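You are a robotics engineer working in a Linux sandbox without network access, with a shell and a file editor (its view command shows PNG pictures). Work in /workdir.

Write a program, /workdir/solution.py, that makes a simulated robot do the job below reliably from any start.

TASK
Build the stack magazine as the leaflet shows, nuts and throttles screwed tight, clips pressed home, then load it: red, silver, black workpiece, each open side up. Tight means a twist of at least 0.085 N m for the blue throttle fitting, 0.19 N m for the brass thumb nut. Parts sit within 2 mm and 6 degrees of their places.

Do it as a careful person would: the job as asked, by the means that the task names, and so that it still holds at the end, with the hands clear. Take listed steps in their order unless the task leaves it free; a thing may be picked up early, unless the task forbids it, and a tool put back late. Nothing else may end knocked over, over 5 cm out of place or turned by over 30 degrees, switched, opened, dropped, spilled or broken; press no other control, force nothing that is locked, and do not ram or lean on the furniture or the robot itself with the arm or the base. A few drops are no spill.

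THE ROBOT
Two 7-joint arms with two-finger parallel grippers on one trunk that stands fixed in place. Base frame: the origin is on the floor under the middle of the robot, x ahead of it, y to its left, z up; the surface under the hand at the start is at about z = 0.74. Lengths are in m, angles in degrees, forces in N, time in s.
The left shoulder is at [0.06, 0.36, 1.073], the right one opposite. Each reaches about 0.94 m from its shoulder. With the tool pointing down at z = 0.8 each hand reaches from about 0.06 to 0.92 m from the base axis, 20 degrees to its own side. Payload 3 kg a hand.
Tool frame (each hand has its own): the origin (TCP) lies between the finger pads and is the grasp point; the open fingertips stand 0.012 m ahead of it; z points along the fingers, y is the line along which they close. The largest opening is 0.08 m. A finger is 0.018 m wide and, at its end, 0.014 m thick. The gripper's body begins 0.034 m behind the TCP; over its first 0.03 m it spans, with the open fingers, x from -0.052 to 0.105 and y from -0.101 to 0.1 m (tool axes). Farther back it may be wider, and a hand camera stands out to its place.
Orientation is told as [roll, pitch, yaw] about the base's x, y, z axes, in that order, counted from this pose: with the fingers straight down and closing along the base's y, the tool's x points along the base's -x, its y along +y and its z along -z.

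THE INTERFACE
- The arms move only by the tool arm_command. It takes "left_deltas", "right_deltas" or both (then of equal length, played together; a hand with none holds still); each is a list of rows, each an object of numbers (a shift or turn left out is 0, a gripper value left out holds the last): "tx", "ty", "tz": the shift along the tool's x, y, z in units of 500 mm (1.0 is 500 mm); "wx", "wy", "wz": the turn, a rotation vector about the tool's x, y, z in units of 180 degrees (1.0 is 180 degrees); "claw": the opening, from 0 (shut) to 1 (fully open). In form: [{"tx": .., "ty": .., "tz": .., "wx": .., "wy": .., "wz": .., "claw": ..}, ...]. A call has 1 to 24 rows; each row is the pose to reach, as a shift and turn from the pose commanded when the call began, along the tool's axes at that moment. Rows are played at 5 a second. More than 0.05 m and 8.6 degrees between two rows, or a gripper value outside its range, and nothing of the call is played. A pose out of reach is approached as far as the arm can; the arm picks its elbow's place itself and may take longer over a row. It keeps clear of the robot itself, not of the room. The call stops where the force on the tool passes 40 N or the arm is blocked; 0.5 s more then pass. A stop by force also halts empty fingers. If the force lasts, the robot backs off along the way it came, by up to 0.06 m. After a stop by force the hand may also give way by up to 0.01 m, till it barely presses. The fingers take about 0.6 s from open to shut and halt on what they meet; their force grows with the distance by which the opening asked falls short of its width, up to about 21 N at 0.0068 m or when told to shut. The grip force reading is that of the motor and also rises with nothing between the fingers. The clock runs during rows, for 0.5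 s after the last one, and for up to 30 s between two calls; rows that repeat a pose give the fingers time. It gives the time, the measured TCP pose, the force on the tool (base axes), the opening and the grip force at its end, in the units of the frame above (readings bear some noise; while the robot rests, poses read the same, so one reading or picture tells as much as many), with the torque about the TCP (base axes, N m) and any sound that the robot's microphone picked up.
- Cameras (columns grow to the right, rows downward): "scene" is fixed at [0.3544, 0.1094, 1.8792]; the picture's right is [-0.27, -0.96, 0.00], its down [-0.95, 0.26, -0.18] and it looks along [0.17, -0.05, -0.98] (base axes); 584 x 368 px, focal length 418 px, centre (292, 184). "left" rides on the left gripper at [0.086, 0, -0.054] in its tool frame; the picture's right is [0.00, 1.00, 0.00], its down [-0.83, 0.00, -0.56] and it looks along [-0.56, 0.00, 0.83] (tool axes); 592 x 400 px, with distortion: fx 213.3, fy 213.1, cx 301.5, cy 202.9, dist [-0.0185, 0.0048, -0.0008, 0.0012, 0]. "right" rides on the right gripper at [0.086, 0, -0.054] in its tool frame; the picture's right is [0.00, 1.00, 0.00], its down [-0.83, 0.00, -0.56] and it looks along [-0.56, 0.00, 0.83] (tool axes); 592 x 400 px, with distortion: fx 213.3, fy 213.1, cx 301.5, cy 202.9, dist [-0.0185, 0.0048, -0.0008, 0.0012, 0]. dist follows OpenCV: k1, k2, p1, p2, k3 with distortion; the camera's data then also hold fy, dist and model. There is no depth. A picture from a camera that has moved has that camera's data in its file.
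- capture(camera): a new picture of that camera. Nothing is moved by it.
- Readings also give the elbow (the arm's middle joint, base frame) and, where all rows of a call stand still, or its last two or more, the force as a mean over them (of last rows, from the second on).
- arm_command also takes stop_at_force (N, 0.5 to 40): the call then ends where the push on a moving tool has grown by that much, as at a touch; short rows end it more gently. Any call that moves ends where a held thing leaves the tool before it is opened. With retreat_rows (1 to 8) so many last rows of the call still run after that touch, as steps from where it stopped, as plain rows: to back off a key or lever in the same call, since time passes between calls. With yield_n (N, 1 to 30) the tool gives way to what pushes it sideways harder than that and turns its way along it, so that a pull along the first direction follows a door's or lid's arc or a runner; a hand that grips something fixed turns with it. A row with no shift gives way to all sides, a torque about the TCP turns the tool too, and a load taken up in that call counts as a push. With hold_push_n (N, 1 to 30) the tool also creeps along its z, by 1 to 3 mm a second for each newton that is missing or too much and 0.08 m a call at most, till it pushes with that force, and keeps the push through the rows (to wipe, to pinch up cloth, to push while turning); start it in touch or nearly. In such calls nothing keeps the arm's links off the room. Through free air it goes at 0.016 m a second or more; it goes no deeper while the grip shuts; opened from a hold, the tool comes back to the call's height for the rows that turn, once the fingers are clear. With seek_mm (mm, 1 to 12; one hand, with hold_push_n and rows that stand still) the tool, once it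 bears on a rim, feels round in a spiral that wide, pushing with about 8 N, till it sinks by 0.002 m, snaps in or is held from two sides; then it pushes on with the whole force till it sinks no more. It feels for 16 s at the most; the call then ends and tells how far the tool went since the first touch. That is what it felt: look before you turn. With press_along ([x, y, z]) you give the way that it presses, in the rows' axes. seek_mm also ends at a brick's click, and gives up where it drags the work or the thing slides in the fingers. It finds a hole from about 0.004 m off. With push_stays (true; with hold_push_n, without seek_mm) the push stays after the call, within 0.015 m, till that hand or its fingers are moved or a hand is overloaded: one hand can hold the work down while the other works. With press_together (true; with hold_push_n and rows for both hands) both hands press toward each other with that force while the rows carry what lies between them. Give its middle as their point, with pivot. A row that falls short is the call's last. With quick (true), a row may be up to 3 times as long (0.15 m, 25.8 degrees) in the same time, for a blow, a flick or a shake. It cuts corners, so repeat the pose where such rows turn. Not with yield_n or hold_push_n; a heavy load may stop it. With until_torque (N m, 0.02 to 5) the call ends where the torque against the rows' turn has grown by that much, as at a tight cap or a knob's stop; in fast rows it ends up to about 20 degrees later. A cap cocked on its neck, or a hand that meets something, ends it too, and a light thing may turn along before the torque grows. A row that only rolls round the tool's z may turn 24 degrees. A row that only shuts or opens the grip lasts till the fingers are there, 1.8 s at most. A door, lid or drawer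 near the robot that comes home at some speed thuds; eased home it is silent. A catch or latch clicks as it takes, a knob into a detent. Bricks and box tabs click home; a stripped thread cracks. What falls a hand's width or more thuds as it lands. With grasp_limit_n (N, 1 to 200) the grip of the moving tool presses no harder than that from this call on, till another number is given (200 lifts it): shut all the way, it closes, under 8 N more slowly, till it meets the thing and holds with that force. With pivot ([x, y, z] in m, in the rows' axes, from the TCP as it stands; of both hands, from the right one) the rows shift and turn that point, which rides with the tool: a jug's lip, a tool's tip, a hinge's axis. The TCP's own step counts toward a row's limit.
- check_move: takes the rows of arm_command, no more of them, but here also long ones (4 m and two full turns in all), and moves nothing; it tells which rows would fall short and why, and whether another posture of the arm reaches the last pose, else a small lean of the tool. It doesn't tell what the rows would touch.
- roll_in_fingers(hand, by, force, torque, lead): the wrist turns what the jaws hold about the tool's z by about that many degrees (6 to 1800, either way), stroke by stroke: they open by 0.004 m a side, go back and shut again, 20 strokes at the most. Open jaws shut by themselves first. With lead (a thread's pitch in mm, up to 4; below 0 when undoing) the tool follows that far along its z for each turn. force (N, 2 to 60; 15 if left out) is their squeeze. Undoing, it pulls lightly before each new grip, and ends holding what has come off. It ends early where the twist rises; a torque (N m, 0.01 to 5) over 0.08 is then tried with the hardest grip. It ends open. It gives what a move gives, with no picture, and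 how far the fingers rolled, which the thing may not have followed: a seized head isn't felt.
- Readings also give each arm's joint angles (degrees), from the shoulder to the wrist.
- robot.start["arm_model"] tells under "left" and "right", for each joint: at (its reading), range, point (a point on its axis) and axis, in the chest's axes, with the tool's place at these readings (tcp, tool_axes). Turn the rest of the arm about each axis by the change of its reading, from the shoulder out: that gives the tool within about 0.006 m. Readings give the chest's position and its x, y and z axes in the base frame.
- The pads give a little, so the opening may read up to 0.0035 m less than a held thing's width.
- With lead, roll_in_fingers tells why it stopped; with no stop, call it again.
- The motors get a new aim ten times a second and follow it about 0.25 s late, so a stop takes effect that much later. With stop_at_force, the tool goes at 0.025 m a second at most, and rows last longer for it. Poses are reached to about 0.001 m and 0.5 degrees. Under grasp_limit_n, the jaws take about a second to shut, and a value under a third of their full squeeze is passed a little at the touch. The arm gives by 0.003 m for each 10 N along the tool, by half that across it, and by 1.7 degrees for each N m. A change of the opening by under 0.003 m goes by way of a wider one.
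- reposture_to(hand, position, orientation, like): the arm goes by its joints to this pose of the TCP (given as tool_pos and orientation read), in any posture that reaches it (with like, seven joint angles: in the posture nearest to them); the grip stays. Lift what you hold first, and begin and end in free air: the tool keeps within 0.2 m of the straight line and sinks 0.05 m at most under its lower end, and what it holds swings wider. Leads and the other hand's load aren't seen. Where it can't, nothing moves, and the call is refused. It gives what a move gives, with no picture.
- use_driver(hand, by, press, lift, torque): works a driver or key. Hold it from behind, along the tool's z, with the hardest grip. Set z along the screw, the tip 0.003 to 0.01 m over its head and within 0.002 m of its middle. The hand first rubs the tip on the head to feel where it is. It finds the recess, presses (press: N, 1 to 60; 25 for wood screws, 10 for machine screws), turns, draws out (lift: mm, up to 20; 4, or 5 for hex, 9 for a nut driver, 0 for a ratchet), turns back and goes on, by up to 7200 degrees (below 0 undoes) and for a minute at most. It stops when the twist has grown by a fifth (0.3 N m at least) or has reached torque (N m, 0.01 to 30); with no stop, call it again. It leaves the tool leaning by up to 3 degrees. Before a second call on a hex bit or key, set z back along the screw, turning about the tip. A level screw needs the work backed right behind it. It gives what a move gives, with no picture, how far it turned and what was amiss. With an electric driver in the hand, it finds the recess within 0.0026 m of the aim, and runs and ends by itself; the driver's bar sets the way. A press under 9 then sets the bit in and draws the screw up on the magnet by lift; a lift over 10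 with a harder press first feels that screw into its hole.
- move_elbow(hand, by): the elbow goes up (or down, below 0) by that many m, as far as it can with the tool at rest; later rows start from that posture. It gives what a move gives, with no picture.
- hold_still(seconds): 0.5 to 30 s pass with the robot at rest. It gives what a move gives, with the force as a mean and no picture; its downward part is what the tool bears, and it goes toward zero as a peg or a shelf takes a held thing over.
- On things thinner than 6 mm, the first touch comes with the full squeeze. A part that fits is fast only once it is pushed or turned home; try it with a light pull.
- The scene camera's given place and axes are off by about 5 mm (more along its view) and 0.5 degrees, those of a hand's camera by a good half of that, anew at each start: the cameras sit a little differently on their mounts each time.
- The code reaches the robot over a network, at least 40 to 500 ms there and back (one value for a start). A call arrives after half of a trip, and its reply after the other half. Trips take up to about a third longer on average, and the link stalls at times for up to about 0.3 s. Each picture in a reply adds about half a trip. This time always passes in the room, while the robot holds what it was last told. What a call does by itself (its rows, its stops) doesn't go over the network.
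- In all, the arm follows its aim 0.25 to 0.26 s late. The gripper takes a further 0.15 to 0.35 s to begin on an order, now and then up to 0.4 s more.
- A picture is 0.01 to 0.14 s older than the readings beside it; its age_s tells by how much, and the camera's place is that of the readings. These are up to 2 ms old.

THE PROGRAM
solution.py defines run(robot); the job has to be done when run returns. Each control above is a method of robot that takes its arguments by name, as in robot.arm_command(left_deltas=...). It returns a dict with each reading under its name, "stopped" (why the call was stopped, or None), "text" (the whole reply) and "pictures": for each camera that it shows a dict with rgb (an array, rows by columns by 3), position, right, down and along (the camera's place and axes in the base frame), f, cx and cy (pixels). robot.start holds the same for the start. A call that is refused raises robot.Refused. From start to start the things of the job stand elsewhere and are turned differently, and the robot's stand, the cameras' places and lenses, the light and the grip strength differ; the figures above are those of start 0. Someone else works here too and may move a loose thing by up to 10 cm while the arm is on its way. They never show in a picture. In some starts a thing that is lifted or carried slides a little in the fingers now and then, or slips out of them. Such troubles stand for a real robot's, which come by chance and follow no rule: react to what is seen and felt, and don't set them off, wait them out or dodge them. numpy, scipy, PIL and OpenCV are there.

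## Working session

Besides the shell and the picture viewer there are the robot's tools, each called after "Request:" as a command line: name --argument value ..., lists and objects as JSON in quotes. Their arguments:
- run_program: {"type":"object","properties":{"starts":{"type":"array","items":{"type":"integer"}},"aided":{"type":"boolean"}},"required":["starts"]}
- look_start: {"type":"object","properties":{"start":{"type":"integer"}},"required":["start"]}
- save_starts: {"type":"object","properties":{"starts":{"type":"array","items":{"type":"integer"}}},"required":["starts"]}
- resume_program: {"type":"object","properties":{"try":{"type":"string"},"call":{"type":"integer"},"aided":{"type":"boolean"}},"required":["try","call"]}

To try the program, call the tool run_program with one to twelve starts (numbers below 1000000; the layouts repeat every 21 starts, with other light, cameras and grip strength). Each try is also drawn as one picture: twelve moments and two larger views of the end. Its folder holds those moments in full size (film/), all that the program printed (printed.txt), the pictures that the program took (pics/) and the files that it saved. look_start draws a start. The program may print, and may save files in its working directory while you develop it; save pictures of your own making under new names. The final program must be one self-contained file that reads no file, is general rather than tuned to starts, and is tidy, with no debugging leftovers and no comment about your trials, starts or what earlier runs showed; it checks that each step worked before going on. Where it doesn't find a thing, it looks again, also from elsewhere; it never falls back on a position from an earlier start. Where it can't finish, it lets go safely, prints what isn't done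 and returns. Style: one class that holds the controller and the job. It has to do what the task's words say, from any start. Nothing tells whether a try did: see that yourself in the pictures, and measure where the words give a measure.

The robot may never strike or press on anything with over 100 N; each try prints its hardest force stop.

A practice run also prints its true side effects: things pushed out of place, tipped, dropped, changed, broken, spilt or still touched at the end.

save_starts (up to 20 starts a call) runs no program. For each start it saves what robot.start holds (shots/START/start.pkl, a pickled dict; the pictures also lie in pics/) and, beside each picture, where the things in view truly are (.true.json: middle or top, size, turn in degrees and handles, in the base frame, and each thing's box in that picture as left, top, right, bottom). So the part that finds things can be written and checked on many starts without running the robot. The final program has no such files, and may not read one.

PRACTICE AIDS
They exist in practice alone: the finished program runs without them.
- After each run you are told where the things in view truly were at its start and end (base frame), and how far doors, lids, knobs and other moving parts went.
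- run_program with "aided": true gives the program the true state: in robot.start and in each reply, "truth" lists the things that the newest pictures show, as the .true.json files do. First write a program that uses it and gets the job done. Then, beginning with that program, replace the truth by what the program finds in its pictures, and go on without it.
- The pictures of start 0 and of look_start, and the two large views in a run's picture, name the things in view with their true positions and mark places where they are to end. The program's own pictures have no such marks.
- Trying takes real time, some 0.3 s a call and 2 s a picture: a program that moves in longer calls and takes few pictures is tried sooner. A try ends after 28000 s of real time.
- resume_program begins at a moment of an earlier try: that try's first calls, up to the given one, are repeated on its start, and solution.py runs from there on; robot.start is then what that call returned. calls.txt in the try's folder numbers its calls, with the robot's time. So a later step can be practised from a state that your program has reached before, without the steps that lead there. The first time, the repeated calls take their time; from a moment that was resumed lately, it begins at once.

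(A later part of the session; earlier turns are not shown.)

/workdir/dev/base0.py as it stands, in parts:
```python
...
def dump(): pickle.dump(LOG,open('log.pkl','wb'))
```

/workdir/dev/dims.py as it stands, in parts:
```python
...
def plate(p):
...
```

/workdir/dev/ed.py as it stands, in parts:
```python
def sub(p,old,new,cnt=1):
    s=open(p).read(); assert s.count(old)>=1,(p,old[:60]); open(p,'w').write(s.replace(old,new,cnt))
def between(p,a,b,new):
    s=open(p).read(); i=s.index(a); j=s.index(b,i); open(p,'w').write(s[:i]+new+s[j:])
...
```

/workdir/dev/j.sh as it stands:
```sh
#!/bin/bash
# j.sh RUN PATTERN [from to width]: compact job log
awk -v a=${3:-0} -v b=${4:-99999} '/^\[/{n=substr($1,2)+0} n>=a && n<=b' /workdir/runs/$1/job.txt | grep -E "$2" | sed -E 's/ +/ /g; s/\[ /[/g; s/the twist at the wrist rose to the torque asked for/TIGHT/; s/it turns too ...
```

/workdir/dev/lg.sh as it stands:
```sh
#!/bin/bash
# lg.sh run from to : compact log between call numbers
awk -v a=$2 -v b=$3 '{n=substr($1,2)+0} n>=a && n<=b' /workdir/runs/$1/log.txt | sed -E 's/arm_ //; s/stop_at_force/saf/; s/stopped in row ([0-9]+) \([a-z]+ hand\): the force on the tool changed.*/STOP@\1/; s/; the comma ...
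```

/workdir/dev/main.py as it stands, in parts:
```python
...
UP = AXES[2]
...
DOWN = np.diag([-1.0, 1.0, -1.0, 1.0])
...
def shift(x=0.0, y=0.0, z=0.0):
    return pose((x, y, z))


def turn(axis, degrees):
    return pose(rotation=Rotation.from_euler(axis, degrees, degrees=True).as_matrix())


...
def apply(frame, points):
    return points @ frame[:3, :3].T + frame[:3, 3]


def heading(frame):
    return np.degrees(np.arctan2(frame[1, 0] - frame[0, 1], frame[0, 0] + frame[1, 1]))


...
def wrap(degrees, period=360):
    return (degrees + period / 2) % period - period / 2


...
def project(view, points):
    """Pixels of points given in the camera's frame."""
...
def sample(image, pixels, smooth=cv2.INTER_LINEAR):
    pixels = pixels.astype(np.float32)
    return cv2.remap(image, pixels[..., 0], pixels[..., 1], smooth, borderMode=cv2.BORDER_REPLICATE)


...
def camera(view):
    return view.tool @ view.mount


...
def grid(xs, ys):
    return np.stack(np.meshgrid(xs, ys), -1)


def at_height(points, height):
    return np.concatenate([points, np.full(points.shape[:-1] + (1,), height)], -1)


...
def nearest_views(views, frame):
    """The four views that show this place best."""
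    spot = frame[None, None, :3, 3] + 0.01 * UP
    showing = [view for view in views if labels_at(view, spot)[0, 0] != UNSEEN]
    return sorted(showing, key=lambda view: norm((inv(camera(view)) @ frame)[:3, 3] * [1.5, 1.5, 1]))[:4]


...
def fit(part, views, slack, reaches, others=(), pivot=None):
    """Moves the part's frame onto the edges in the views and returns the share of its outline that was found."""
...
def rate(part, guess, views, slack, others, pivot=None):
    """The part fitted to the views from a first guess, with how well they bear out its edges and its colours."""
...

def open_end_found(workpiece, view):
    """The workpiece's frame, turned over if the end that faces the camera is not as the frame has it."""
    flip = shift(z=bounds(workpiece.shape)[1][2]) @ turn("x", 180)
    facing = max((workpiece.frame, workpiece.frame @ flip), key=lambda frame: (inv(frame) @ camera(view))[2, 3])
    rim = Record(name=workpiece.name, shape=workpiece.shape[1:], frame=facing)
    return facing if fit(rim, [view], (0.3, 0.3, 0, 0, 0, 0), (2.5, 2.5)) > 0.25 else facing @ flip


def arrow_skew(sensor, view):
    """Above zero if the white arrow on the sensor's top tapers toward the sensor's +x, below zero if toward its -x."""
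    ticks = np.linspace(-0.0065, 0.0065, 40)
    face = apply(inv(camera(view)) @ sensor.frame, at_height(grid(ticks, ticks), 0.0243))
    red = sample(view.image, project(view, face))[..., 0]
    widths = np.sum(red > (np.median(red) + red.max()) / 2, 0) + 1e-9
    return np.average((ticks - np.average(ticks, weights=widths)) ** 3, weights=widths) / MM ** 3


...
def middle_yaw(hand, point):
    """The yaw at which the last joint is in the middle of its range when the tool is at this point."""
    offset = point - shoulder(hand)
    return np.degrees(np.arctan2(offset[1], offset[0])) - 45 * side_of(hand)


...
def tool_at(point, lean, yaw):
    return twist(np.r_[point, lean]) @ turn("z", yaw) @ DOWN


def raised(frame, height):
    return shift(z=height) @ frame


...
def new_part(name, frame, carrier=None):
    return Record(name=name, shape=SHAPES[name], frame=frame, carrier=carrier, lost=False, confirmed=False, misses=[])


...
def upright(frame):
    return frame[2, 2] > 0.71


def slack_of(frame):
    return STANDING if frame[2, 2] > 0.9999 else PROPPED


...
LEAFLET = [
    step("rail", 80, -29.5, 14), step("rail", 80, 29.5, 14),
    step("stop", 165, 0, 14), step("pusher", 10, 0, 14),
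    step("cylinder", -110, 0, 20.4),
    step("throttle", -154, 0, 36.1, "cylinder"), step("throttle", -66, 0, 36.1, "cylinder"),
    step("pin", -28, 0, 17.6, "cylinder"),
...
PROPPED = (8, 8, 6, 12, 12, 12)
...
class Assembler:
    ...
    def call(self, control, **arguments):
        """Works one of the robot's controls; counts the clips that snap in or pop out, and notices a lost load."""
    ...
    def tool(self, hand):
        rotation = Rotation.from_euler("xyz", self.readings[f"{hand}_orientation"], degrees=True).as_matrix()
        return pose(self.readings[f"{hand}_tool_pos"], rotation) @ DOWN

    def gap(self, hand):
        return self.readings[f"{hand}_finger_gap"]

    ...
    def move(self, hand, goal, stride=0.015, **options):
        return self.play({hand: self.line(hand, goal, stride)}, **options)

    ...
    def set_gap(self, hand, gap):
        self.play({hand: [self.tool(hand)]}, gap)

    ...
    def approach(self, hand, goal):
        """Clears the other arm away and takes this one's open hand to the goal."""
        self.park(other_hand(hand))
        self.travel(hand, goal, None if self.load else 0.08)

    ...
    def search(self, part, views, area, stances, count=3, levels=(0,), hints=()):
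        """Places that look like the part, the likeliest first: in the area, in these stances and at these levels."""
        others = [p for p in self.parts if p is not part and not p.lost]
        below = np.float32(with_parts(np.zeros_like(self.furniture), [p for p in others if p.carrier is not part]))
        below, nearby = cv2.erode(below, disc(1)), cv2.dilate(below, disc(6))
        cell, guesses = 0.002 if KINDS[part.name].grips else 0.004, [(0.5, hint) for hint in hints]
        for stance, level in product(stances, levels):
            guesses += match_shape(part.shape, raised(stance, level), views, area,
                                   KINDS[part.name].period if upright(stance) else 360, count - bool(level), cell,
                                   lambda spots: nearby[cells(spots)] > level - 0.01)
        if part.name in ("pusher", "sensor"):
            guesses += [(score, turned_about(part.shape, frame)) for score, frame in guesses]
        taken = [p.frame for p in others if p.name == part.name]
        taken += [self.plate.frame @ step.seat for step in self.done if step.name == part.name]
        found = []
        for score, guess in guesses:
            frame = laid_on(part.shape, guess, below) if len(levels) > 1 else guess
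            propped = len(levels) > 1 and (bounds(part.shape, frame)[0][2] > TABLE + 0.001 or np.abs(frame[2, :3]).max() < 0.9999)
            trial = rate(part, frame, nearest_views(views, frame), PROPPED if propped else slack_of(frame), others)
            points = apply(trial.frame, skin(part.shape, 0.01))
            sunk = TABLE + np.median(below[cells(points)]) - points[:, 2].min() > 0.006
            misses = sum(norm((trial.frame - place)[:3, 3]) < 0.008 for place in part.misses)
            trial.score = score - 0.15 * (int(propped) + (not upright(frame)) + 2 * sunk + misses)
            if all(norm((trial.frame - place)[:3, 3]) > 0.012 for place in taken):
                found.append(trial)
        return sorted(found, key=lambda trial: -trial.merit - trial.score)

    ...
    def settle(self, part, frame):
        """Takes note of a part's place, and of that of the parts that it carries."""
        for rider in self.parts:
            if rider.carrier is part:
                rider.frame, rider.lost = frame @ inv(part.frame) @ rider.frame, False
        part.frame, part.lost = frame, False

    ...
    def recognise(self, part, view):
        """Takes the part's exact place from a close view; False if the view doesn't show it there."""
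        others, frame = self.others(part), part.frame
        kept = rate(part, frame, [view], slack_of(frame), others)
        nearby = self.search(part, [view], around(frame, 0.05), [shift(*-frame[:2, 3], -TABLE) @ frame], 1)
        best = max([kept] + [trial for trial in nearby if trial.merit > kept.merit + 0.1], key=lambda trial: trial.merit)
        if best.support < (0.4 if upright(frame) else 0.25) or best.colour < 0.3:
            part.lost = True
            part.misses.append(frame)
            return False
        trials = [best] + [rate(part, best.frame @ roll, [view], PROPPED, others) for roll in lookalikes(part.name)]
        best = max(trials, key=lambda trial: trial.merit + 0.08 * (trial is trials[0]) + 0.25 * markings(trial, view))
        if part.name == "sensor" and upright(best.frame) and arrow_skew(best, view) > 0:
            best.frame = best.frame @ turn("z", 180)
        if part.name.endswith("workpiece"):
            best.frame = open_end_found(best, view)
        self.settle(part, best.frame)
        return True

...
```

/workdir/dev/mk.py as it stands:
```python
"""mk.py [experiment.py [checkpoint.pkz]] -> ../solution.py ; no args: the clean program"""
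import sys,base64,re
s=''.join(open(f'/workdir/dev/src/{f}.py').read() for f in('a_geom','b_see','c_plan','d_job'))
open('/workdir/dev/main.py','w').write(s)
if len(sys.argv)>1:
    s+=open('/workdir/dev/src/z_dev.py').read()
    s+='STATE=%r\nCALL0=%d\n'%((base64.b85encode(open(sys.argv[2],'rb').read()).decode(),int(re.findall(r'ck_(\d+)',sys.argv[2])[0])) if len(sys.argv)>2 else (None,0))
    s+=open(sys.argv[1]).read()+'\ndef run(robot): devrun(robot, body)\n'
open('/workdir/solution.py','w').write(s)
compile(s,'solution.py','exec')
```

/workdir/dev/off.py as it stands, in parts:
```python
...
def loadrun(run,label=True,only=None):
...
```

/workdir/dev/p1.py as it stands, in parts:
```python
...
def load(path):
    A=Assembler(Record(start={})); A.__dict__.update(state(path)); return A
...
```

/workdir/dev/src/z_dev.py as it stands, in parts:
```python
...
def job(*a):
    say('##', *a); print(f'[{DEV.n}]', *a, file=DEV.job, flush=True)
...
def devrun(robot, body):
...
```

View /workdir/v/m.png

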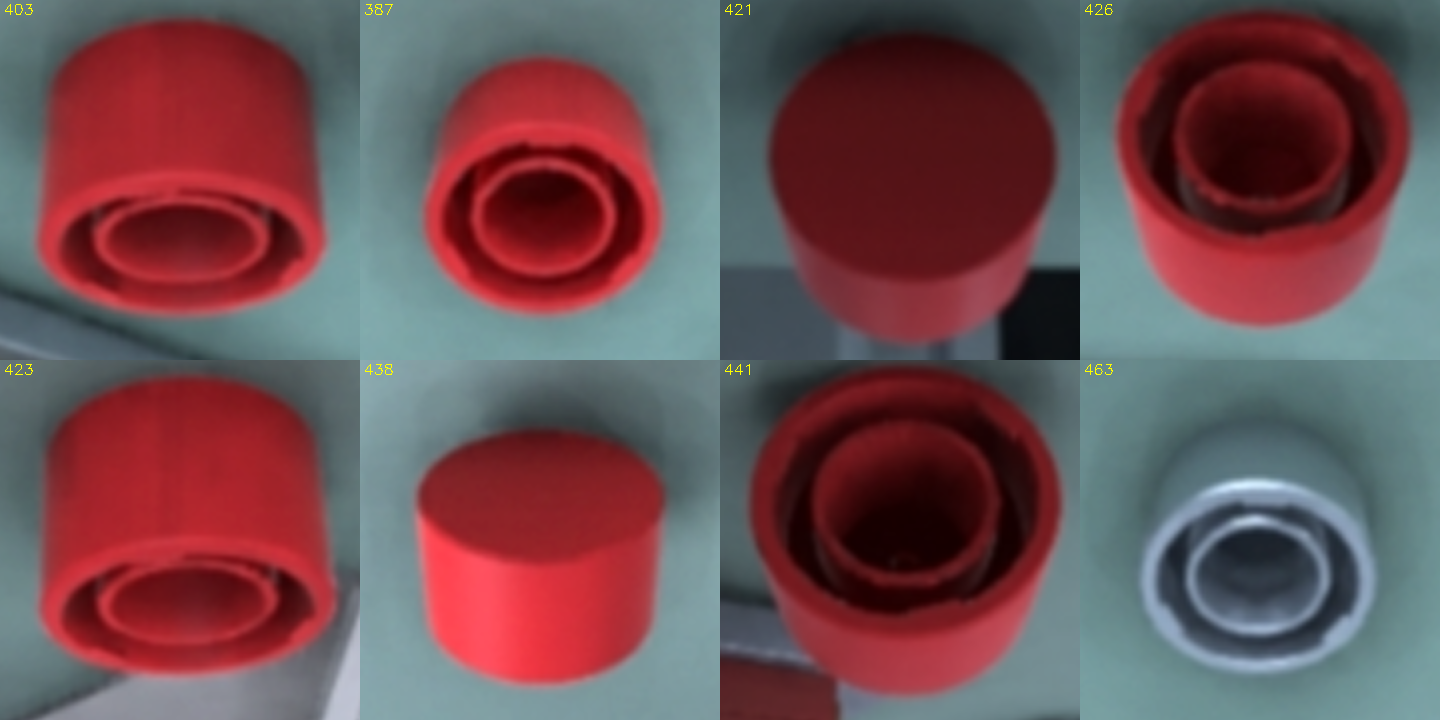

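```bash
cd /workdir/dev; export OMP_NUM_THREADS=1 OPENBLAS_NUM_THREADS=1; cat > w2.py <<'E'
from off import *
import glob,re
def relief(frame,view):
    ticks=np.linspace(-0.0165,0.0165,34); spots=grid(ticks,ticks); inside=norm(spots,axis=2)<0.0165
    tone=np.log(sample(view.image,project(view,apply(inv(camera(view))@frame,at_height(spots,0.025)))).mean(2)+4)[inside]
    basis=np.c_[spots[inside],np.ones(inside.sum())]
    return np.std(tone-basis@np.linalg.lstsq(basis,tone,rcond=None)[0])
rows=[]
for d in sorted(glob.glob('../runs/0[23][0-9]_start*')):
    run=os.path.basename(d)
    if not os.path.exists(d+'/job.txt') or not os.path.exists(d+'/dev.pkl'): continue
    L=[(int(m[1]),m[2]) for m in re.finditer(r'\[(\d+)\]\s+see (\w+ workpiece)',open(d+'/job.txt').read())]
    if not L: continue
    D,V=loadrun(run,only=[n for n,_ in L])
    for n,name in L:
        v=[v for v in V if v.n==n]
        if not v: continue
        v=v[0]; F=[F for nm,F in v.parts if nm==name][0]
        p=new_part(name,F); t=rate(p,F,[v],slack_of(F),[])
        flip=shift(z=.025)@turn('x',180)
        facing=max((t.frame,t.frame@flip),key=lambda f:(inv(f)@camera(v))[2,3])
        eye=(inv(facing)@camera(v))[:3,3]-[0,0,.025]
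        rim=Record(name=name,shape=p.shape[1:],frame=facing)
        rows.append((name[:3],run,n,round(relief(facing,v),3),round(fit(rim,[v],(.3,.3,0,0,0,0),(2.5,2.5)),2),round(eye[2]/norm(eye),2),round(t.support,2),round(F[2,2],1)))
pickle.dump(rows,open('w2.pkl','wb'))
for c in('red','sil','bla'):
    R=sorted([r for r in rows if r[0]==c],key=lambda r:r[3]); print(c,len(R),'median',R[len(R)//2][3])
    for r in R[:8]: print('  ',*r)
E
time python w2.py
```

```text
red 75 median 0.368
   red 035_start112 438 0.048 0.12 0.56 0.37 0.0
   red 035_start109 421 0.062 0.03 0.85 0.44 0.0
   red 035_start112 423 0.199 0.25 0.41 0.79 -1.0
   red 035_start109 403 0.234 0.22 0.44 0.78 -1.0
   red 026_start82 543 0.32 0.12 0.8 0.11 1.0
   red 026_start80 395 0.324 0.45 0.81 0.64 1.0
   red 028_start102 443 0.331 0.48 0.79 0.66 1.0
   red 035_start105 382 0.331 0.46 0.8 0.61 1.0
sil 42 median 0.354
   sil 035_start112 477 0.284 0.72 0.95 0.64 1.0
   sil 026_start66 439 0.302 0.6 0.81 0.53 1.0
   sil 026_start80 414 0.304 0.59 0.8 0.52 1.0
   sil 035_start111 527 0.313 0.61 0.8 0.53 1.0
   sil 026_start77 418 0.317 0.54 0.81 0.5 1.0
   sil 020_start36 473 0.319 0.6 0.8 0.51 1.0
   sil 021_start45 431 0.327 0.59 0.81 0.54 1.0
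   sil 035_start113 526 0.327 0.6 0.8 0.54 1.0
bla 43 median 0.566
   bla 026_start66 459 0.514 0.39 0.8 0.61 1.0
   bla 035_start107 422 0.517 0.39 0.8 0.6 1.0
   bla 026_start80 433 0.529 0.42 0.8 0.62 1.0
   bla 026_start77 437 0.532 0.32 0.8 0.57 1.0
   bla 028_start102 482 0.532 0.44 0.79 0.64 1.0
   bla 028_start92 496 0.533 0.48 0.8 0.65 1.0
   bla 028_start85 392 0.538 0.47 0.8 0.63 1.0
   bla 021_start50 632 0.539 0.43 0.8 0.64 1.0
real	0m30.430s
user	0m27.725s
sys	0m2.267s
```

```bash
cd /workdir/dev; export OMP_NUM_THREADS=1 OPENBLAS_NUM_THREADS=1; cat > w3.py <<'E'
from off import *
import glob,re
def relief(frame,view,R=0.0155):
    spots=grid(*[np.linspace(-R,R,32)]*2); inside=norm(spots,axis=2)<R
    tone=np.log(sample(view.image,project(view,apply(inv(camera(view))@frame,at_height(spots,0.025)))).mean(2)+4)[inside]
    basis=np.c_[spots[inside],np.ones(inside.sum())]
    return np.mean(np.abs(tone-basis@np.linalg.lstsq(basis,tone,rcond=None)[0]))
flip=shift(z=.025)@turn('x',180)
for run,n in(('035_start112',438),('035_start109',421),('035_start112',423),('035_start109',403),('035_start109',426),('035_start112',441)):
    D,V=loadrun(run,only=[n]); v=V[0]; F=[F for nm,F in v.parts if nm=='red workpiece'][0]
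    t=rate(new_part('red workpiece',F),F,[v],slack_of(F),[]); facing=max((t.frame,t.frame@flip),key=lambda f:(inv(f)@camera(v))[2,3])
    print(run,n,round(relief(facing,v),3),[round(relief(facing@shift(x,y),v),3) for x,y in((.003,0),(-.003,0),(0,.003),(0,-.003))])
rows=[]
for d in sorted(glob.glob('../runs/0[23][5-8]_start*')):
    run=os.path.basename(d)
    if not os.path.exists(d+'/dev.pkl'): continue
    D=pickle.load(open(d+'/dev.pkl','rb')); ns=[x['n'] for x in D['views']]
    if ns[0]>5: continue
    D,V=loadrun(run,only=ns[:12]+ns[20:21])
    for nm,F in V[-1].parts:
        if nm.endswith('workpiece'):
            N=nearest_views(V[:12],F); rows.append((nm[:3],run,round(relief(F,N[0]),3),round(max(relief(F,v) for v in N),3)))
for c in('red','sil','bla'):
    R=sorted([r for r in rows if r[0]==c],key=lambda r:r[2]); print(c,len(R),'median',R[len(R)//2][2],[r[2:] for r in R[:4]])
E
time python w3.py | sed 's/np.float64//g'
```

```text
035_start112 438 0.036 [(0.026), (0.038), (0.035), (0.036)]
035_start109 421 0.036 [(0.015), (0.068), (0.035), (0.036)]
035_start112 423 0.142 [(0.134), (0.169), (0.141), (0.164)]
035_start109 403 0.174 [(0.164), (0.206), (0.167), (0.203)]
035_start109 426 0.312 [(0.364), (0.301), (0.322), (0.326)]
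035_start112 441 0.374 [(0.425), (0.347), (0.393), (0.378)]
red 37 median 0.199 [((0.004), (0.005)), ((0.125), (0.147)), ((0.145), (0.193)), ((0.147), (0.154))]
sil 37 median 0.177 [((0.137), (0.194)), ((0.138), (0.242)), ((0.139), (0.296)), ((0.142), (0.257))]
bla 37 median 0.374 [((0.25), (0.334)), ((0.287), (0.344)), ((0.306), (0.542)), ((0.317), (0.484))]
real	1m13.408s
user	1m9.213s
sys	0m4.172s
```

```bash
cd /workdir/dev; export OMP_NUM_THREADS=1 OPENBLAS_NUM_THREADS=1; cp -r src old/src_ctx10; cat ed.py; cat > p1.py <<'E'
from ed import *
between(B,'def open_end_found(workpiece, view):','def arrow_skew',
'''def open_end_found(part, view):
    """The part's frame; that of a workpiece is turned over if the view shows a plain end for its open one, or the reverse."""
    if not part.name.endswith("workpiece"):
        return part.frame
    flip, spots = shift(z=0.025) @ turn("x", 180), grid(*[np.linspace(-0.0155, 0.0155, 32)] * 2)
    facing = max((part.frame, part.frame @ flip), key=lambda frame: (inv(frame) @ camera(view))[2, 3])
    seen, inside = inv(camera(view)) @ facing, norm(spots, axis=2) < 0.0155
    eye = inv(seen)[:3, 3] - 0.025 * UP
    if eye[2] < 0.25 * norm(eye):
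        return part.frame
    tone = np.log(sample(view.image, project(view, apply(seen, at_height(spots, 0.025)))).mean(2) + 4)[inside]
    shading = at_height(spots[inside], 1)
    relief = np.abs(tone - shading @ np.linalg.lstsq(shading, tone, rcond=None)[0]).mean()
    return facing if relief > 0.09 else facing @ flip


''')
sub(D,'''        if part.name.endswith("workpiece"):
            best.frame = open_end_found(best, view)
        self.settle(part, best.frame)
''','''        self.settle(part, open_end_found(best, view))
''')
sub(D,'''        if best.support < (0.4 if upright(frame) else 0.25) or best.colour < 0.3:''',
'''        if best.support < (0.4 if upright(open_end_found(best, view)) else 0.25) or best.colour < 0.3:''')
sub(D,'''            trial = rate(part, frame, nearest_views(views, frame), PROPPED if propped else slack_of(frame), others)
''','''            nearest = nearest_views(views, frame)
            trial = rate(part, frame, nearest, PROPPED if propped else slack_of(frame), others)
            trial.frame = open_end_found(trial, nearest[0]) if nearest and len(stances) > 1 else trial.frame
''')
E
python p1.py; grep -n "open_end_found" src/*.py; ./j.sh 035_start110 '.' 365 410 170;  ./j.sh 035_start107 '.' 385 400 170
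```

```text
def sub(p,old,new,cnt=1):
    s=open(p).read(); assert s.count(old)>=1,(p,old[:60]); open(p,'w').write(s.replace(old,new,cnt))
def between(p,a,b,new):
    s=open(p).read(); i=s.index(a); j=s.index(b,i); open(p,'w').write(s[:i]+new+s[j:])
A,B,C,D,Z=(f'/workdir/dev/src/{f}.py' for f in('a_geom','b_see','c_plan','d_job','z_dev'))
src/b_see.py:268:def open_end_found(part, view):
src/d_job.py:188:            trial.frame = open_end_found(trial, nearest[0]) if nearest and len(stances) > 1 else trial.frame
src/d_job.py:275:        if best.support < (0.4 if upright(open_end_found(best, view)) else 0.25) or best.colour < 0.3:
src/d_job.py:283:        self.settle(part, open_end_found(best, view))
[367] roll 720.0 6 [736.1 -85.5 818.2]
[368] roll 720.0 6 [736.2 -84.7 816.1]
[370] roll 720.0 6 [736.1 -85.3 814.8]
[372] roll 342.0 8 [734.2 -86.7 818.8]
[374] roll 700.0 5 [735.3 -85.3 817.4]
[377] roll 469.0 7 [735.1 -85.5 816.9]
[379] roll 42.0 2 [734.9 -85.2 815.1] TIGHT
[380] roll 720.0 5 [735. -85. 815.3]
[381] roll 720.0 7 [735. -85.8 817.1]
[384] !! screw the nut did not come tight
[384] == 13 nut t=1748
[388] plate plate s0.64 c0.88 d [-0.3 2.3 -0. 0. 0. -0.1]
[388] inspect nut s0.90 c0.84 #1 d [0.1 -0.1 -5.6 0.1 0.1 0. ]
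[393] roll 222.0 4 [734.7 -85.5 817.6] TIGHT
[395] roll 720.0 7 [734.5 -86.7 816.3]
[396] roll 720.0 5 [734.3 -86.9 816.8]
[398] roll 84.0 3 [733.2 -85.7 815.4] TIGHT
[402] plate plate s0.54 c0.91 d [-1. 0.5 0. -0. 0. -0.1]
[402] inspect nut s0.88 c0.77 d [-0.1 -0.2 0. 0.1 -0.1 -0. ]
[402] == 14 tube t=1953
[402] plan tube [697.3 -317.3 740. ] -0 r lean 0 x 0 cost 0
[404] see tube s0.66 c0.98 d [-0.2 0.4 0. -0. 0. -0. ]
[409] picked gap 49.3
[385] held red workpiece s0.54 c1.00 d [0.8 0.2 0.1 0.1 -0.1 0. ]
[385] plate plate s0.64 c0.83 d [-0. 0. 0. -0. 0. 0.]
[385] base tube s0.62 c0.42 d [0.6 -0.1 -0. 0. -0. 0. ]
[389] held red workpiece s0.49 c1.00 d [1.1 -0. -0.6 -0.1 -0.4 0. ]
[389] plate plate s0.64 c0.79 d [0.1 -0.2 -0. -0. 0. 0. ]
[389] base tube s0.70 c0.28 d [0.5 -0.1 0. 0. -0. 0. ]
[391] release off [0.1 -0.3 -0.1]
[396] plate plate s0.66 c0.87 d [0.1 -0.1 -0. -0. -0. -0.1]
[396] !! inspect_load the red workpiece is caught in the tube
[396] == 15 red workpiece t=1365
[400] plate plate s0.62 c0.67 d [-0.6 -0.2 -0. 0. -0. -0.1]
[400] rims [np.float64(0.34), np.float64(0.44), 0.0] [([0.699, -0.155, 0.766], -100.0, 0)]
[400] == 16 silver workpiece t=1372
[400] plan silver workpiece [650.9 -315.2 740. ] 0 r lean 0 x 0 cost 8
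```

```bash
cd /workdir/dev; ./j.sh 035_start110 'roll|==|!|plan|inspect|release' 325 366 170; ./lg.sh 035_start110 366 398 260 | grep -v '##' | cut -c1-230; grep -A12 "nut" ../runs/035_start110/printed.txt | head -5; ls ../runs/035_start110 | head -40 | tr '\n' ' '
```

```text
[328] inspect nut s0.87 c0.79 #2 d [-0.5 -0.2 -0.3 0. -0.1 -0. ]
[332] roll 720.0 6 [677. -9.3 816.5]
[334] roll 720.0 6 [676.7 -9.6 816.1]
[336] roll 720.0 6 [676.8 -9.2 815. ]
[338] roll 720.0 7 [677.4 -9.3 817.3]
[340] roll 571.0 8 [676.3 -9.6 816.7] TIGHT
[342] roll 587.0 8 [675.8 -10.1 816.8] TIGHT
[346] inspect nut s0.86 c0.78 d [-0. -0.2 0.4 -0. 0.1 0. ]
[346] == 13 nut t=1203
[346] plan nut [603.6 -276.4 740. ] 0 r lean 0 x 0 cost 2
[358] release off [-0.2 -0.1 6.4]
[362] inspect nut s0.89 c0.85 d [0.1 0. 0.5 -0. 0.1 -0. ]
[366] 1239s r 1 saf: 6 at [737.9 -85. 819.1] [-0.1 -0.1 66.8] F [1.0,-0.5,-0.1] M [-0.01,-0.03,-0.01] gap 38.3 0.0 | q 
[367] 1293s roll r 0 by: 720,force: 60,torque: 0.22,lead: 0.8 at [736.1 -85.5 818.2] [-0.4 -0.2 66.5] F [0.6,0.1,0.4] M [0.04,-0.01,-0.01] gap 37.9 0.2 fingers rolled: 720.0 strokes: 6 | q [12,51,13,80,-14,50,-37]
[368] 1348s roll r 0 by: 720,force: 60,torque: 0.22,lead: 0.8 at [736.2 -84.7 816.1] [-0.9 -0.3 65.5] F [-0.1,0.3,0.7] M [0.01,-0.01,-0.02] gap 38.0 0.1 fingers rolled: 720.0 strokes: 6 | q [12,51,13,81,-14,49,-36]
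[369] 1348s r 1 saf: 6 at [736.1 -84.7 817.2] [-0.9 -0.3 65.5] F [0.0,-0.2,0.7] M [0.01,0.02,-0.01] gap 38.0 0.1 | q 
[370] 1403s roll r 0 by: 720,force: 60,torque: 0.22,lead: 0.8 at [736.1 -85.3 814.8] [-1.2 -0.3 65.3] F [-0.1,-0.1,0.4] M [-0.01,-0.01,0.01] gap 38.1 0.1 fingers rolled: 720.0 strokes: 6 | q [12,51,13,81,-14,48,-35]
[371] 1403s r 1 saf: 6 at [736. -85.4 816.7] [-1.2 -0.3 65.3] F [0.1,-0.3,0.3] M [0.0,-0.03,0.03] gap 38.1 0.1 | q 
[372] 1467s roll r 0 by: 720,force: 60,torque: 0.22,lead: 0.8 at [734.2 -86.7 818.8] [0.9 0.7 -127.5] F [0.8,-0.1,0.1] M [-0.02,0.06,0.03] gap 37.5 0.1 fingers rolled: 342.0 strokes: 8 | q [68,91,-84,77,90,83,119]
[373] 1468s r 2 saf: 6 at [734.2 -87. 816.5] [0.9 0.7 -127.5] F [0.1,-0.3,-0.1] M [-0.02,-0.01,0.02] gap 37.5 0.0 | q 
[374] 1530s roll r 0 by: 720,force: 60,torque: 0.22,lead: 0.8 at [735.3 -85.3 817.4] [1.5 0.4 -106.8] F [0.5,0.3,0.9] M [0.0,0.01,0.03] gap 37.1 0.1 fingers rolled: 700.0 strokes: 5 | q [44,54,-29,81,30,51,114]
[375] 1530s r 1 saf: 6 at [735.5 -86.2 814.6] [1.5 0.4 -106.8] F [-0.1,-0.3,-0.3] M [0.01,0.01,0.0] gap 37.1 0.2 | q 
[376] 1531s r 1 saf: 6 at [735.1 -85.1 817. ] [1.5 0.4 -106.8] F [-0.6,-0.5,0.0] M [0.0,0.02,-0.01] gap 37.1 0.0 | q 
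[377] 1604s roll r 0 by: 720,force: 60,torque: 0.22,lead: 0.8 at [735.1 -85.5 816.9] [-1.4 0.9 105. ] F [0.6,0.2,-0.6] M [-0.01,-0.02,-0.01] gap 38.2 0.1 fingers rolled: 469.0 strokes: 7 | q [11,51,14,82,-16,48,-74]
[378] 1604s r 1 saf: 6 at [735.1 -85.4 815.6] [-1.4 0.9 104.9] F [0.5,-0.2,-1.0] M [-0.02,-0.01,0.01] gap 38.2 0.0 | q 
[379] 1620s roll r 0 by: 720,force: 60,torque: 0.22,lead: 0.8 at [734.9 -85.2 815.1] [-1. 0.8 117.3] F [-0.1,0.8,-0.6] M [-0.02,0.05,0.02] gap 38.2 0.0 fingers rolled: 42.0 strokes: 2 stopped: the twist at the wrist rose to the to
[380] 1672s roll r 0 by: 720,force: 60,torque: 0.22,lead: 0.8 at [735. -85. 815.3] [1. -0.8 -62. ] F [0.0,0.1,0.6] M [-0.04,0.03,0.01] gap 38.2 0.0 fingers rolled: 720.0 strokes: 5 | q [32,51,-12,81,12,48,78]
[381] 1744s roll r 0 by: 720,force: 60,torque: 0.22,lead: 0.8 at [735. -85.8 817.1] [0.6 -0.8 -84.4] F [0.3,0.3,0.3] M [0.01,-0.02,-0.01] gap 37.9 0.0 fingers rolled: 720.0 strokes: 7 | q [36,52,-18,80,18,50,98]
[382] 1745s r 1 gap: 38.2 at [735. -85.8 817. ] [0.6 -0.8 -84.4] F [0.3,-1.4,-0.6] M [0.01,0.01,0.02] gap 37.9 0.1 | q 
[383] 1747s r 4 at [735.4 -86.2 846. ] [0.6 -0.8 -84.4] F [-0.8,0.4,-0.5] M [0.03,0.02,0.0] gap 37.9 0.0 | q 
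[384] 1748s r 3 gap: 80.0 at [736.4 -86.3 875.9] [0.7 -0.8 -84.3] F [-0.2,0.2,0.3] M [0.01,-0.03,0.02] gap 79.7 0.0 | q 
[385] 1754s r 24 gap: 80.0 at [731.7 -85.3 885.9] [0. 0.2 66.4] F [-0.1,-0.8,-0.7] M [0.03,0.04,0.01] gap 79.7 0.1 | q [15,44,10,82,-8,55,-40]
[386] 1755s r 2 gap: 80.0 at [731.7 -85.3 885.8] [0. 0.2 67.3] F [0.4,-0.6,0.0] M [-0.01,0.03,0.0] gap 79.7 0.0 | q 
[389] 1760s r 6 gap: 80.0 at [736.3 -86.3 848.4] [0. 0.2 67.3] F [0.9,0.2,0.2] M [-0.01,0.01,0.01] gap 79.7 0.0 | q [15,48,9,80,-9,53,-41]
[390] 1762s r 4 saf: 6,gap: 38.2 at [734.2 -87.1 831. ] [0.3 -0.1 66.8] F [-0.2,0.5,-0.1] M [-0.01,-0.04,0.0] gap 38.2 0.0 | q 
[391] 1763s r 5 saf: 6 at [735.3 -86.3 818.3] [-0.2 -0.1 67.2] F [-0.4,0.7,-0.3] M [0.0,0.01,0.01] gap 38.2 0.0 | q 
[392] 1764s r 1 saf: 6 at [734.6 -85.7 816.8] [-0.1 -0.1 67.1] F [-0.3,0.7,-0.7] M [0.03,-0.01,0.01] gap 38.2 0.0 | q 
[393] 1795s roll r 0 by: 720,force: 60,torque: 0.22,lead: 0.8 at [734.7 -85.5 817.6] [0. -0.5 84.9] F [-0.8,-0.1,0.0] M [0.03,-0.01,0.01] gap 37.7 0.1 fingers rolled: 222.0 strokes: 4 stopped: the twist at the wrist rose to the to
[394] 1796s r 1 saf: 6 at [734.9 -85.4 816.5] [0. -0.5 84.9] F [0.1,0.4,0.4] M [0.0,-0.03,0.0] gap 37.7 0.1 | q 
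[395] 1858s roll r 0 by: 720,force: 60,torque: 0.22,lead: 0.8 at [734.5 -86.7 816.3] [0.2 0.4 -93.7] F [-0.4,0.1,1.0] M [-0.01,-0.01,-0.02] gap 37.8 0.1 fingers rolled: 720.0 strokes: 7 | q [34,52,-16,81,17,50,107]
[396] 1920s roll r 0 by: 720,force: 60,torque: 0.22,lead: 0.8 at [734.3 -86.9 816.8] [0.3 0. -93.9] F [-0.3,0.3,0.2] M [-0.02,0.0,-0.02] gap 37.8 0.0 fingers rolled: 720.0 strokes: 5 | q [34,51,-16,81,16,50,108]
[397] 1921s r 1 saf: 6 at [733.8 -85.8 815.3] [0.3 0. -93.9] F [-0.3,-1.2,-0.3] M [0.02,-0.06,0.04] gap 37.8 0.1 | q 
[398] 1949s roll r 0 by: 720,force: 60,torque: 0.22,lead: 0.8 at [733.2 -85.7 815.4] [0. -0.5 -27. ] F [0.1,-0.1,0.6] M [-0.01,-0.03,-0.02] gap 38.0 0.1 fingers rolled: 84.0 strokes: 3 stopped: the twist at the wrist rose to the t
calls.txt ck_134.pkz ck_152.pkz ck_180.pkz ck_209.pkz ck_226.pkz ck_259.pkz ck_277.pkz ck_293.pkz ck_310.pkz ck_32.pkz ck_346.pkz ck_384.pkz ck_402.pkz ck_418.pkz ck_437.pkz ck_458.pkz ck_51.pkz ck_69.pkz ck_76.pkz ck_99.pkz dev.pkl film film.png job.txt log.txt pics printed.txt solution.py 
```

```bash
cd /workdir/dev; cat > r1.py <<'E'
import re,glob,sys,os
for d in sorted(sum((glob.glob(f'../runs/{p}_start*') for p in sys.argv[2:]),[])):
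    out=[];cur=None
    for l in open(d+'/job.txt'):
        m=re.search(r'== \d+ (\w+)',l)
        if m: cur=m[1]; out.append('|') if cur==sys.argv[1] else None
        m=re.search(r'roll ([\d.]+) (\d+) \[.*?([\d.]+) *\] (.*)',l)
        if m and cur==sys.argv[1]:
            t=m[4]; s=re.search(r'about ([\d.]+)',t)
            out.append(f'{float(m[1]):.0f}'+('T' if 'asked for' in t else 'S'+s[1] if s else '?' if t.strip() and 'pop' not in t else '')+('P' if 'pop' in t else ''))
    print(os.path.basename(d)[9:],' '.join(out).replace('720 720 720','3x'))
E
python r1.py nut 026 028 035
```

```text
65 | 3x 11T 1T | 3x 18T 1T
66 | 3x 2T 1T | 3x 11T 1T
69 | 3x 27T 1T | 3x 17T 2T
70 | 3x 43T 134T | 3x 18T 166T
72 
74 | 3x 51T 1T | 3x 2T 345T
76 | 3x 11T 366T | 3x 39T 1T
77 | 3x 27T 12T | 3x 12T 2T
78 | 3x 2T 1T | 3x 11T 1T
80 | 3x 45T 52T | 3x 166T 17T
81 | 3x 41T 16T | 3x 39T 2T
82 | 3x 11T 1T | 3x 59T 52T
100 
102 | 3x 45T 421 2T | 3x 56T 175T
84 | 3x 11T 1T | 3x 2T 1T
85 | 3x 32T 1T | 3x 2T 2T
86 | 3x 12T 2T | 3x 12T 185T
88 | 3x 2T 1T | 3x 11T 2T
89 | 3x 11T 0T | 3x 12T 1T
92 | 3x 12T 1T | 3x 11T 1T
93 | 3x 41T 37T | 3x 37T 2T
94 | 3x 12T 1T | 3x 2T 1T
96 | 3x 11T 1T | 3x 12T 1T
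98 | 3x 18T 155T | 3x 165T 2T
105 | 3x 11T 1T | 3x 1T 1T
106 | 3x 41T 2T | 3x 42T 2T
107 | 3x 12T 17T | 3x 176T 179T
108 | 3x 2T 43T | 3x 2T 2T
109 | 3x 17T 21T | 3x 46T 2T
110 | 3x 720 571T 587T | 3x 342 700 469 42T 720 720 | 222T 720 720 84T
111 | 3x 22T 2T | 3x 2T 1T
112 | 3x 11T 1T | 3x 11T 2T
113 | 3x 26T 2T | 3x 12T 21T
114 | 3x 11T 2T | 3x 12T 1T
115 | 3x 12T 2T | 3x 2T 1T
116 | 3x 18T 53T | 3x 17T 2T
```

```bash
cd /workdir/dev; for d in ../runs/026_* ../runs/028_* ../runs/035_*; do echo -n "$(basename $d | cut -c10-):"; grep -E "gap: 0|'gap': 0" $d/log.txt | grep -oE "gap [0-9.]+ [0-9.]+" | awk '$2>10{s+=$3;n++} END{printf "%.1f  ", s/n}'; done; echo; python r1.py nut 020 021 | head -30; python r1.py throttle 035; grep -h "strokes slip" ../runs/*/log.txt | grep -oE "stopped: .*" | sort | uniq -c | head
```

```text
65:41.9  66:43.8  69:44.0  70:23.9  72:40.0  74:24.8  76:24.0  77:31.8  78:28.0  80:21.0  81:28.0  82:27.0  100:41.9  102:21.0  84:38.0  85:32.2  86:30.9  88:43.0  89:43.0  92:39.0  93:30.0  94:42.0  96:38.1  98:22.9  105:36.9  106:26.9  107:26.1  108:29.0  109:23.0  110:21.0  111:44.9  112:41.9  113:29.0  114:31.1  115:31.1  116:26.1  
23 
24 | 3x 11T 1T | 3x 11T 1T 8T
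26 
27 
29 | 3x 12T 2T | 3x 11T 2T 200
33 
36 | 3x 1T 1T | 3x 2T 8T 11T
37 
39 
40 | 3x 11T 1T | 3x 9T 1T 1T
44 
45 | 3x 2T 2T | 3x 2T 1T
47 | 3x 38T 58T | 3x 38T 15T
48 
50 | 3x 28T 2T | 3x 12T 1T
54 | 3x 11T 2T | 3x 28T 2T
57 
58 | 3x 22T 2T | 3x 12T 0T
60 
61 
105 | 720 302T 2T | 720 302T 2T
106 | 720 180P | 135T 2T | 720 354T 2T
107 | 720 302T 0T | 720 344T 2T
108 | 520P | 549T 0T | 720 344T 2T
109 | 720 345T 2T | 720 344T 2T
110 | 720 355T 1T | 720 302T 2T
111 | 720 303T 2T | 720 344T 0T
112 | 720 322T 1T | 720 312T 0T
113 | 720 303T 2T | 530P | 534P | 2T 1T
114 | 720 302T 2T | 720 303T 2T
115 | 720 312T 2T | 720 364T 2T
116 | 720 190P | 142TP | 2T 2T | 370P | 675T 2T
      1 stopped: it turns too hard, or the strokes slip, at about 0.19 N m | q [14, 44, 16, 94, -17, 44, -48]
      1 stopped: it turns too hard, or the strokes slip, at about 0.21 N m | q [17, 44, 12, 93, -12, 43, -31]
      1 stopped: it turns too hard, or the strokes slip, at about 0.22 N m | q [4, 47, 28, 93, -28, 47, -110]
      1 stopped: it turns too hard, or the strokes slip, at about 0.24 N m | q [5, 47, 28, 93, -29, 47, -110]
```

```bash
cd /workdir/dev; export OMP_NUM_THREADS=1 OPENBLAS_NUM_THREADS=1; cat x3.py | head -30; cat > x4.py <<'E'
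def body(A):
    st=LEAFLET[12]; F=A.plate.frame@st.seat; hand='right'
    part=new_part('nut',F)
    centre=(A.plate.frame@LEAFLET[11].seat)[:3,3]
    d=F[:3,3]-centre; radial=np.degrees(np.arctan2(d[1],d[0]))
    yaw=min((radial+k*180 for k in(-1,0,1)),key=lambda y:abs(wrap(y-middle_yaw(hand,F[:3,3]))))
    job('yaw',yaw)
    A.approach(hand,tool_at(F[:3,3]+UP*.06,(0,0,0),yaw+15))
    for h in(.029,.027,.025,.0225):
        goal=tool_at(F[:3,3]+UP*h,(0,0,0),yaw+15)
        A.move(hand,raised(goal,.004),.004,gap=.036,stop_at_force=6)
        A.move(hand,goal,.002,stop_at_force=6); A.move(hand,goal,.002,stop_at_force=6)
        z=[]
        for i in range(2):
            A.call('hold_still',seconds=2); z.append(A.readings[hand+'_moment'][2])
        A.set_gap(hand,0)
        M=[]
        for k in range(6):
            rows=[dict(wz=a/180) for a in(2.5,5,5,5,5,5,5,5)]
            r=A.call('arm_command',right_deltas=rows); M.append((round(heading(A.tool(hand)@DOWN),1),r[hand+'_moment'][2]))
        z2=[]
        for i in range(4):
            r=A.call('hold_still',seconds=2); z2.append(r[hand+'_moment'][2])
        job('h',h,A.tool(hand)[:3,3]*1e3,'zero',z,'M',[(float(a),b) for a,b in M],'hold',z2,'F',r[hand+'_ft_force'],'grip',r[hand+'_finger_force'],A.gap(hand))
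        A.set_gap(hand,.036)
    job(r['text'])
def run(robot): devrun(robot,body)
E
cat e0.py; python mk.py x4.py ../runs/035_start110/ck_346.pkz
```

```text
def body(A):
    del KINDS["reed"].grips[1:]
    A.persist(A.mount, LEAFLET[len(A.done)])
def body(A): A.run()
```

```bash
cd /workdir/dev; sed -i '/^def run(robot)/d' x4.py; cat mk.py; python mk.py x4.py ../runs/035_start110/ck_346.pkz; tail -3 ../solution.py | cut -c1-200
```

```text
"""mk.py [experiment.py [checkpoint.pkz]] -> ../solution.py ; no args: the clean program"""
import sys,base64,re
s=''.join(open(f'/workdir/dev/src/{f}.py').read() for f in('a_geom','b_see','c_plan','d_job'))
open('/workdir/dev/main.py','w').write(s)
if len(sys.argv)>1:
    s+=open('/workdir/dev/src/z_dev.py').read()
    s+='STATE=%r\nCALL0=%d\n'%((base64.b85encode(open(sys.argv[2],'rb').read()).decode(),int(re.findall(r'ck_(\d+)',sys.argv[2])[0])) if len(sys.argv)>2 else (None,0))
    s+=open(sys.argv[1]).read()+'\ndef run(robot): devrun(robot, body)\n'
open('/workdir/solution.py','w').write(s)
compile(s,'solution.py','exec')
    job(r['text'])

def run(robot): devrun(robot, body)
```

Request:
resume_program --try "035_start110" --call 346 --aided true

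```text
start 110: the program ran to its end; ended at 1352 s after 69 calls; force stops 0; side effects: none; picture: runs/036_start110/film.png
truly, at the start (base frame, m): feeder base plate middle [0.707, 0.033, 0.771], turned -89.0 degrees; gold guide rail middle [0.693, 0.405, 0.753], turned 2.0 degrees; gold guide rail middle [0.923, 0.315, 0.753], turned 163.0 degrees; white pusher middle [0.55, 0.335, 0.751], turned 106.0 degrees; orange link pin middle [0.591, 0.153, 0.756], turned 127.0 degrees; red end stop middle [0.703, 0.314, 0.756], turned -3.0 degrees; blue tube bridge middle [0.762, -0.216, 0.75], turned -92.0 degrees; clear magazine tube middle [0.698, -0.317, 0.775], turned -78.0 degrees; red workpiece middle [0.585, -0.154, 0.752], turned -158.0 degrees; silver workpiece middle [0.799, -0.324, 0.752], turned 81.0 degrees; black workpiece middle [0.546, -0.224, 0.752], turned 81.0 degrees; push cylinder middle [0.618, 0.276, 0.751], turned -97.0 degrees; blue throttle fitting middle [0.58, 0.047, 0.757], turned 111.0 degrees; blue throttle fitting middle [0.802, 0.311, 0.757], turned 72.0 degrees; black reed switch middle [0.527, 0.005, 0.772], turned -90.0 degrees; black reed switch middle [0.527, -0.041, 0.772], turned -90.0 degrees
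truly, at the end (base frame, m): feeder base plate middle [0.705, 0.033, 0.771], turned -89.0 degrees; gold guide rail middle [0.676, -0.047, 0.767], turned -89.0 degrees; gold guide rail middle [0.736, -0.046, 0.767], turned 91.0 degrees; white pusher middle [0.705, 0.023, 0.765], turned -90.0 degrees; orange link pin middle [0.705, 0.061, 0.774], turned 82.0 degrees; red end stop middle [0.707, -0.132, 0.77], turned 91.0 degrees; blue tube bridge middle [0.706, -0.048, 0.791], turned -89.0 degrees; clear magazine tube middle [0.697, -0.317, 0.775], turned -78.0 degrees; red workpiece middle [0.585, -0.154, 0.752], turned -158.0 degrees; silver workpiece middle [0.799, -0.324, 0.752], turned 81.0 degrees; black workpiece middle [0.546, -0.224, 0.752], turned 81.0 degrees; push cylinder middle [0.703, 0.125, 0.771], turned -89.0 degrees; blue throttle fitting middle [0.704, 0.099, 0.793], turned 45.0 degrees; blue throttle fitting middle [0.703, 0.187, 0.793], turned 58.0 degrees; black reed switch middle [0.703, 0.123, 0.779], turned -90.0 degrees; black reed switch middle [0.703, 0.163, 0.779], turned -89.0 degrees
```

```bash
cd /workdir/dev; ls ../runs | tail -3; cut -c1-420 ../runs/036_start110/job.txt | head -40
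```

```text
035_start115
035_start116
036_start110
[346] yaw 128.62316810375611
[363] h 0.029 [675.9  -9.8 818.3] zero [-0.01, -0.05] M [(138.8, 0.04), (133.7, 0.07), (128.7, 0.08), (123.8, 0.04), (118.8, 0.07), (113.6, 0.12)] hold [0.09, 0.03, 0.05, 0.09] F [-2.0, -1.9, -0.5] grip 21.5 0.0239
[380] h 0.027 [675.9  -9.4 816.5] zero [-0.02, 0.0] M [(138.5, 0.04), (133.7, 0.07), (128.6, 0.02), (123.5, 0.01), (118.7, 0.06), (113.6, 0.13)] hold [0.09, 0.09, 0.1, 0.09] F [-0.6, 2.8, -1.7] grip 21.2 0.0235
[397] h 0.025 [676.6 -11.4 812.8] zero [0.03, 0.0] M [(138.7, 0.1), (133.8, 0.03), (128.7, 0.11), (123.6, 0.09), (118.8, 0.09), (113.6, 0.09)] hold [0.05, 0.08, 0.15, 0.11] F [-4.3, -3.3, 1.1] grip 20.8 0.0243
[414] h 0.0225 [676.1 -10.  811.9] zero [-0.01, -0.02] M [(139.0, 0.05), (133.7, 0.05), (128.7, 0.03), (123.8, -0.02), (118.8, 0.11), (113.9, 0.1)] hold [0.04, 0.05, 0.05, 0.06] F [1.1, -1.8, 0.7] grip 21.4 0.0243
[415] time: 1350.4
left_tool_pos: [0.579, 0.5596, 1.0489]
left_orientation: [-0.1, -0.1, -0.1]
left_ft_force: [1.0, 0.3, 0.6]
left_mean force: [0.14, 0.16, 0.04]
left_moment: [-0.01, -0.01, -0.02]
left_finger_gap: 0.0798
left_finger_force: 0.1
left_joint angles: [-17.0, 2.6, -4.2, 118.7, 0.4, 58.6, -21.4]
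left_elbow: [0.1518, 0.3946, 1.3835]
right_tool_pos: [0.6761, -0.01, 0.8119]
right_orientation: [0.0, 0.0, 113.9]
right_ft_force: [1.1, -1.8, 0.7]
right_mean force: [0.64, -2.96, 0.67]
right_moment: [0.05, -0.1, 0.06]
right_finger_gap: 0.0243
right_finger_force: 21.4
right_joint angles: [13.1, 49.5, 20.3, 86.4, -20.8, 47.9, -73.0]
right_elbow: [0.335, -0.2655, 1.2196]
chest position: [-0.0, -0.0001, 1.073]
chest axes: [[1.0, 0.0, 0.0], [0.0, 1.0, 0.0001], [0.0, -0.0001, 1.0]]
[415] end 13 sim 1351.7 real 350
```

```bash
cd /workdir/dev; cat > r2.py <<'E'
import sys,pickle,numpy as np
D=pickle.load(open(f'/workdir/runs/{sys.argv[1]}/dev.pkl','rb'))
a,b=int(sys.argv[2]),int(sys.argv[3])
for k,h in D['truth'].items():
    if 'nut' not in k: continue
    last={}
    for n,c,y,t in h:
        key=(round(c[0]*50),round(c[1]*50))
        key=min(last,key=lambda q:abs(q[0]-c[0])+abs(q[1]-c[1]),default=None)
        if key is None or abs(key[0]-c[0])+abs(key[1]-c[1])>.01: key=(c[0],c[1]); last[key]=None
        if a<=n<=b and last[key]!=(y,c[2]) and c[2]>.79 and c[2]<.81: print(f'{n}:{key[0]}:{c[2]}:{y:.0f}',end='  ')
        last[key]=(y,c[2])
print()
E
python r2.py 036_start110 340 420; python r2.py 035_start110 326 402; python r2.py 035_start111 400 520;  python r2.py 028_start102 350 430
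```

```text
(no output)
```

```bash
cd /workdir/dev; python - <<'E'
import pickle
for r in('036_start110','035_start110'):
    D=pickle.load(open(f'/workdir/runs/{r}/dev.pkl','rb'))
    print(r,{k:len(v) for k,v in D['truth'].items()})
E
ls ../shots/0; python -c "
import json,glob
for f in glob.glob('/workdir/shots/0/pics/*true.json')[:1]:
    d=json.load(open(f)); d=d if isinstance(d,list) else list(d.values())[0]; print([t['name'] for t in d])"
```

```text
036_start110 {'feeder base plate': 69, 'gold guide rail': 138, 'white pusher': 69, 'orange link pin': 69, 'red end stop': 69, 'blue tube bridge': 69, 'clear magazine tube': 69, 'red workpiece': 69, 'silver workpiece': 69, 'black workpiece': 69, 'push cylinder': 69, 'blue throttle fitting': 138, 'black reed switch': 138}
035_start110 {'feeder base plate': 480, 'gold guide rail': 960, 'white pusher': 480, 'orange link pin': 480, 'red end stop': 480, 'blue tube bridge': 480, 'clear magazine tube': 338, 'red workpiece': 480, 'silver workpiece': 480, 'black workpiece': 480, 'push cylinder': 480, 'blue throttle fitting': 960, 'black reed switch': 960, 'green light sensor': 142}
pics
start.pklTraceback (most recent call last):
  File "<string>", line 4, in <module>
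    d=json.load(open(f)); d=d if isinstance(d,list) else list(d.values())[0]; print([t['name'] for t in d])
                                                                                                        ^
TypeError: 'float' object is not iterable
```

```bash
cd /workdir/dev; python - <<'E'
import pickle,glob,os
for d in sorted(glob.glob('/workdir/runs/0[23][0-9]_*')):
    if not os.path.exists(d+'/dev.pkl'): continue
    D=pickle.load(open(d+'/dev.pkl','rb'))
    n=[(k,len(v)) for k,v in D['truth'].items() if 'nut' in k]
    if n: print(os.path.basename(d)[0:3]+':'+os.path.basename(d)[9:],n[0][1],end='; ')
E
echo; python -c "
import json,glob
f=glob.glob('/workdir/shots/0/pics/*scene*true.json')[0]; d=json.load(open(f)); print(type(d), list(d)[:8] if isinstance(d,dict) else '', str(d)[:500])"
```

```text
020:29 105; 020:33 133; 020:39 77; 021:47 7; 021:50 186; 021:54 20; 021:57 339; 021:60 135; 026:69 24; 026:72 8; 026:74 67; 026:78 33; 026:80 21; 027:0 16; 028:102 15; 028:92 5; 035:106 8; 035:108 110; 035:113 74; 035:114 27; 
<class 'dict'> ['time_s', 'things'] {'time_s': 0.0, 'things': [{'name': 'feeder base plate', 'centre': [0.7, 0.075, 0.771], 'size': [0.36, 0.096, 0.061], 'yaw': -90.0, 'tilt': 0, 'foot_top_z': [0.74, 0.801], 'box': [202, 106, 336, 171]}, {'name': 'gold guide rail', 'centre': [0.74, 0.362, 0.753], 'size': [0.15, 0.016, 0.027], 'yaw': -90.0, 'tilt': 0, 'foot_top_z': [0.74, 0.767], 'box': [136, 140, 193, 161]}, {'name': 'gold guide rail', 'centre': [0.886, 0.417, 0.753], 'size': [0.15, 0.016, 0.027], 'yaw': 89.0, 'tilt': 0, 'foot_top
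```

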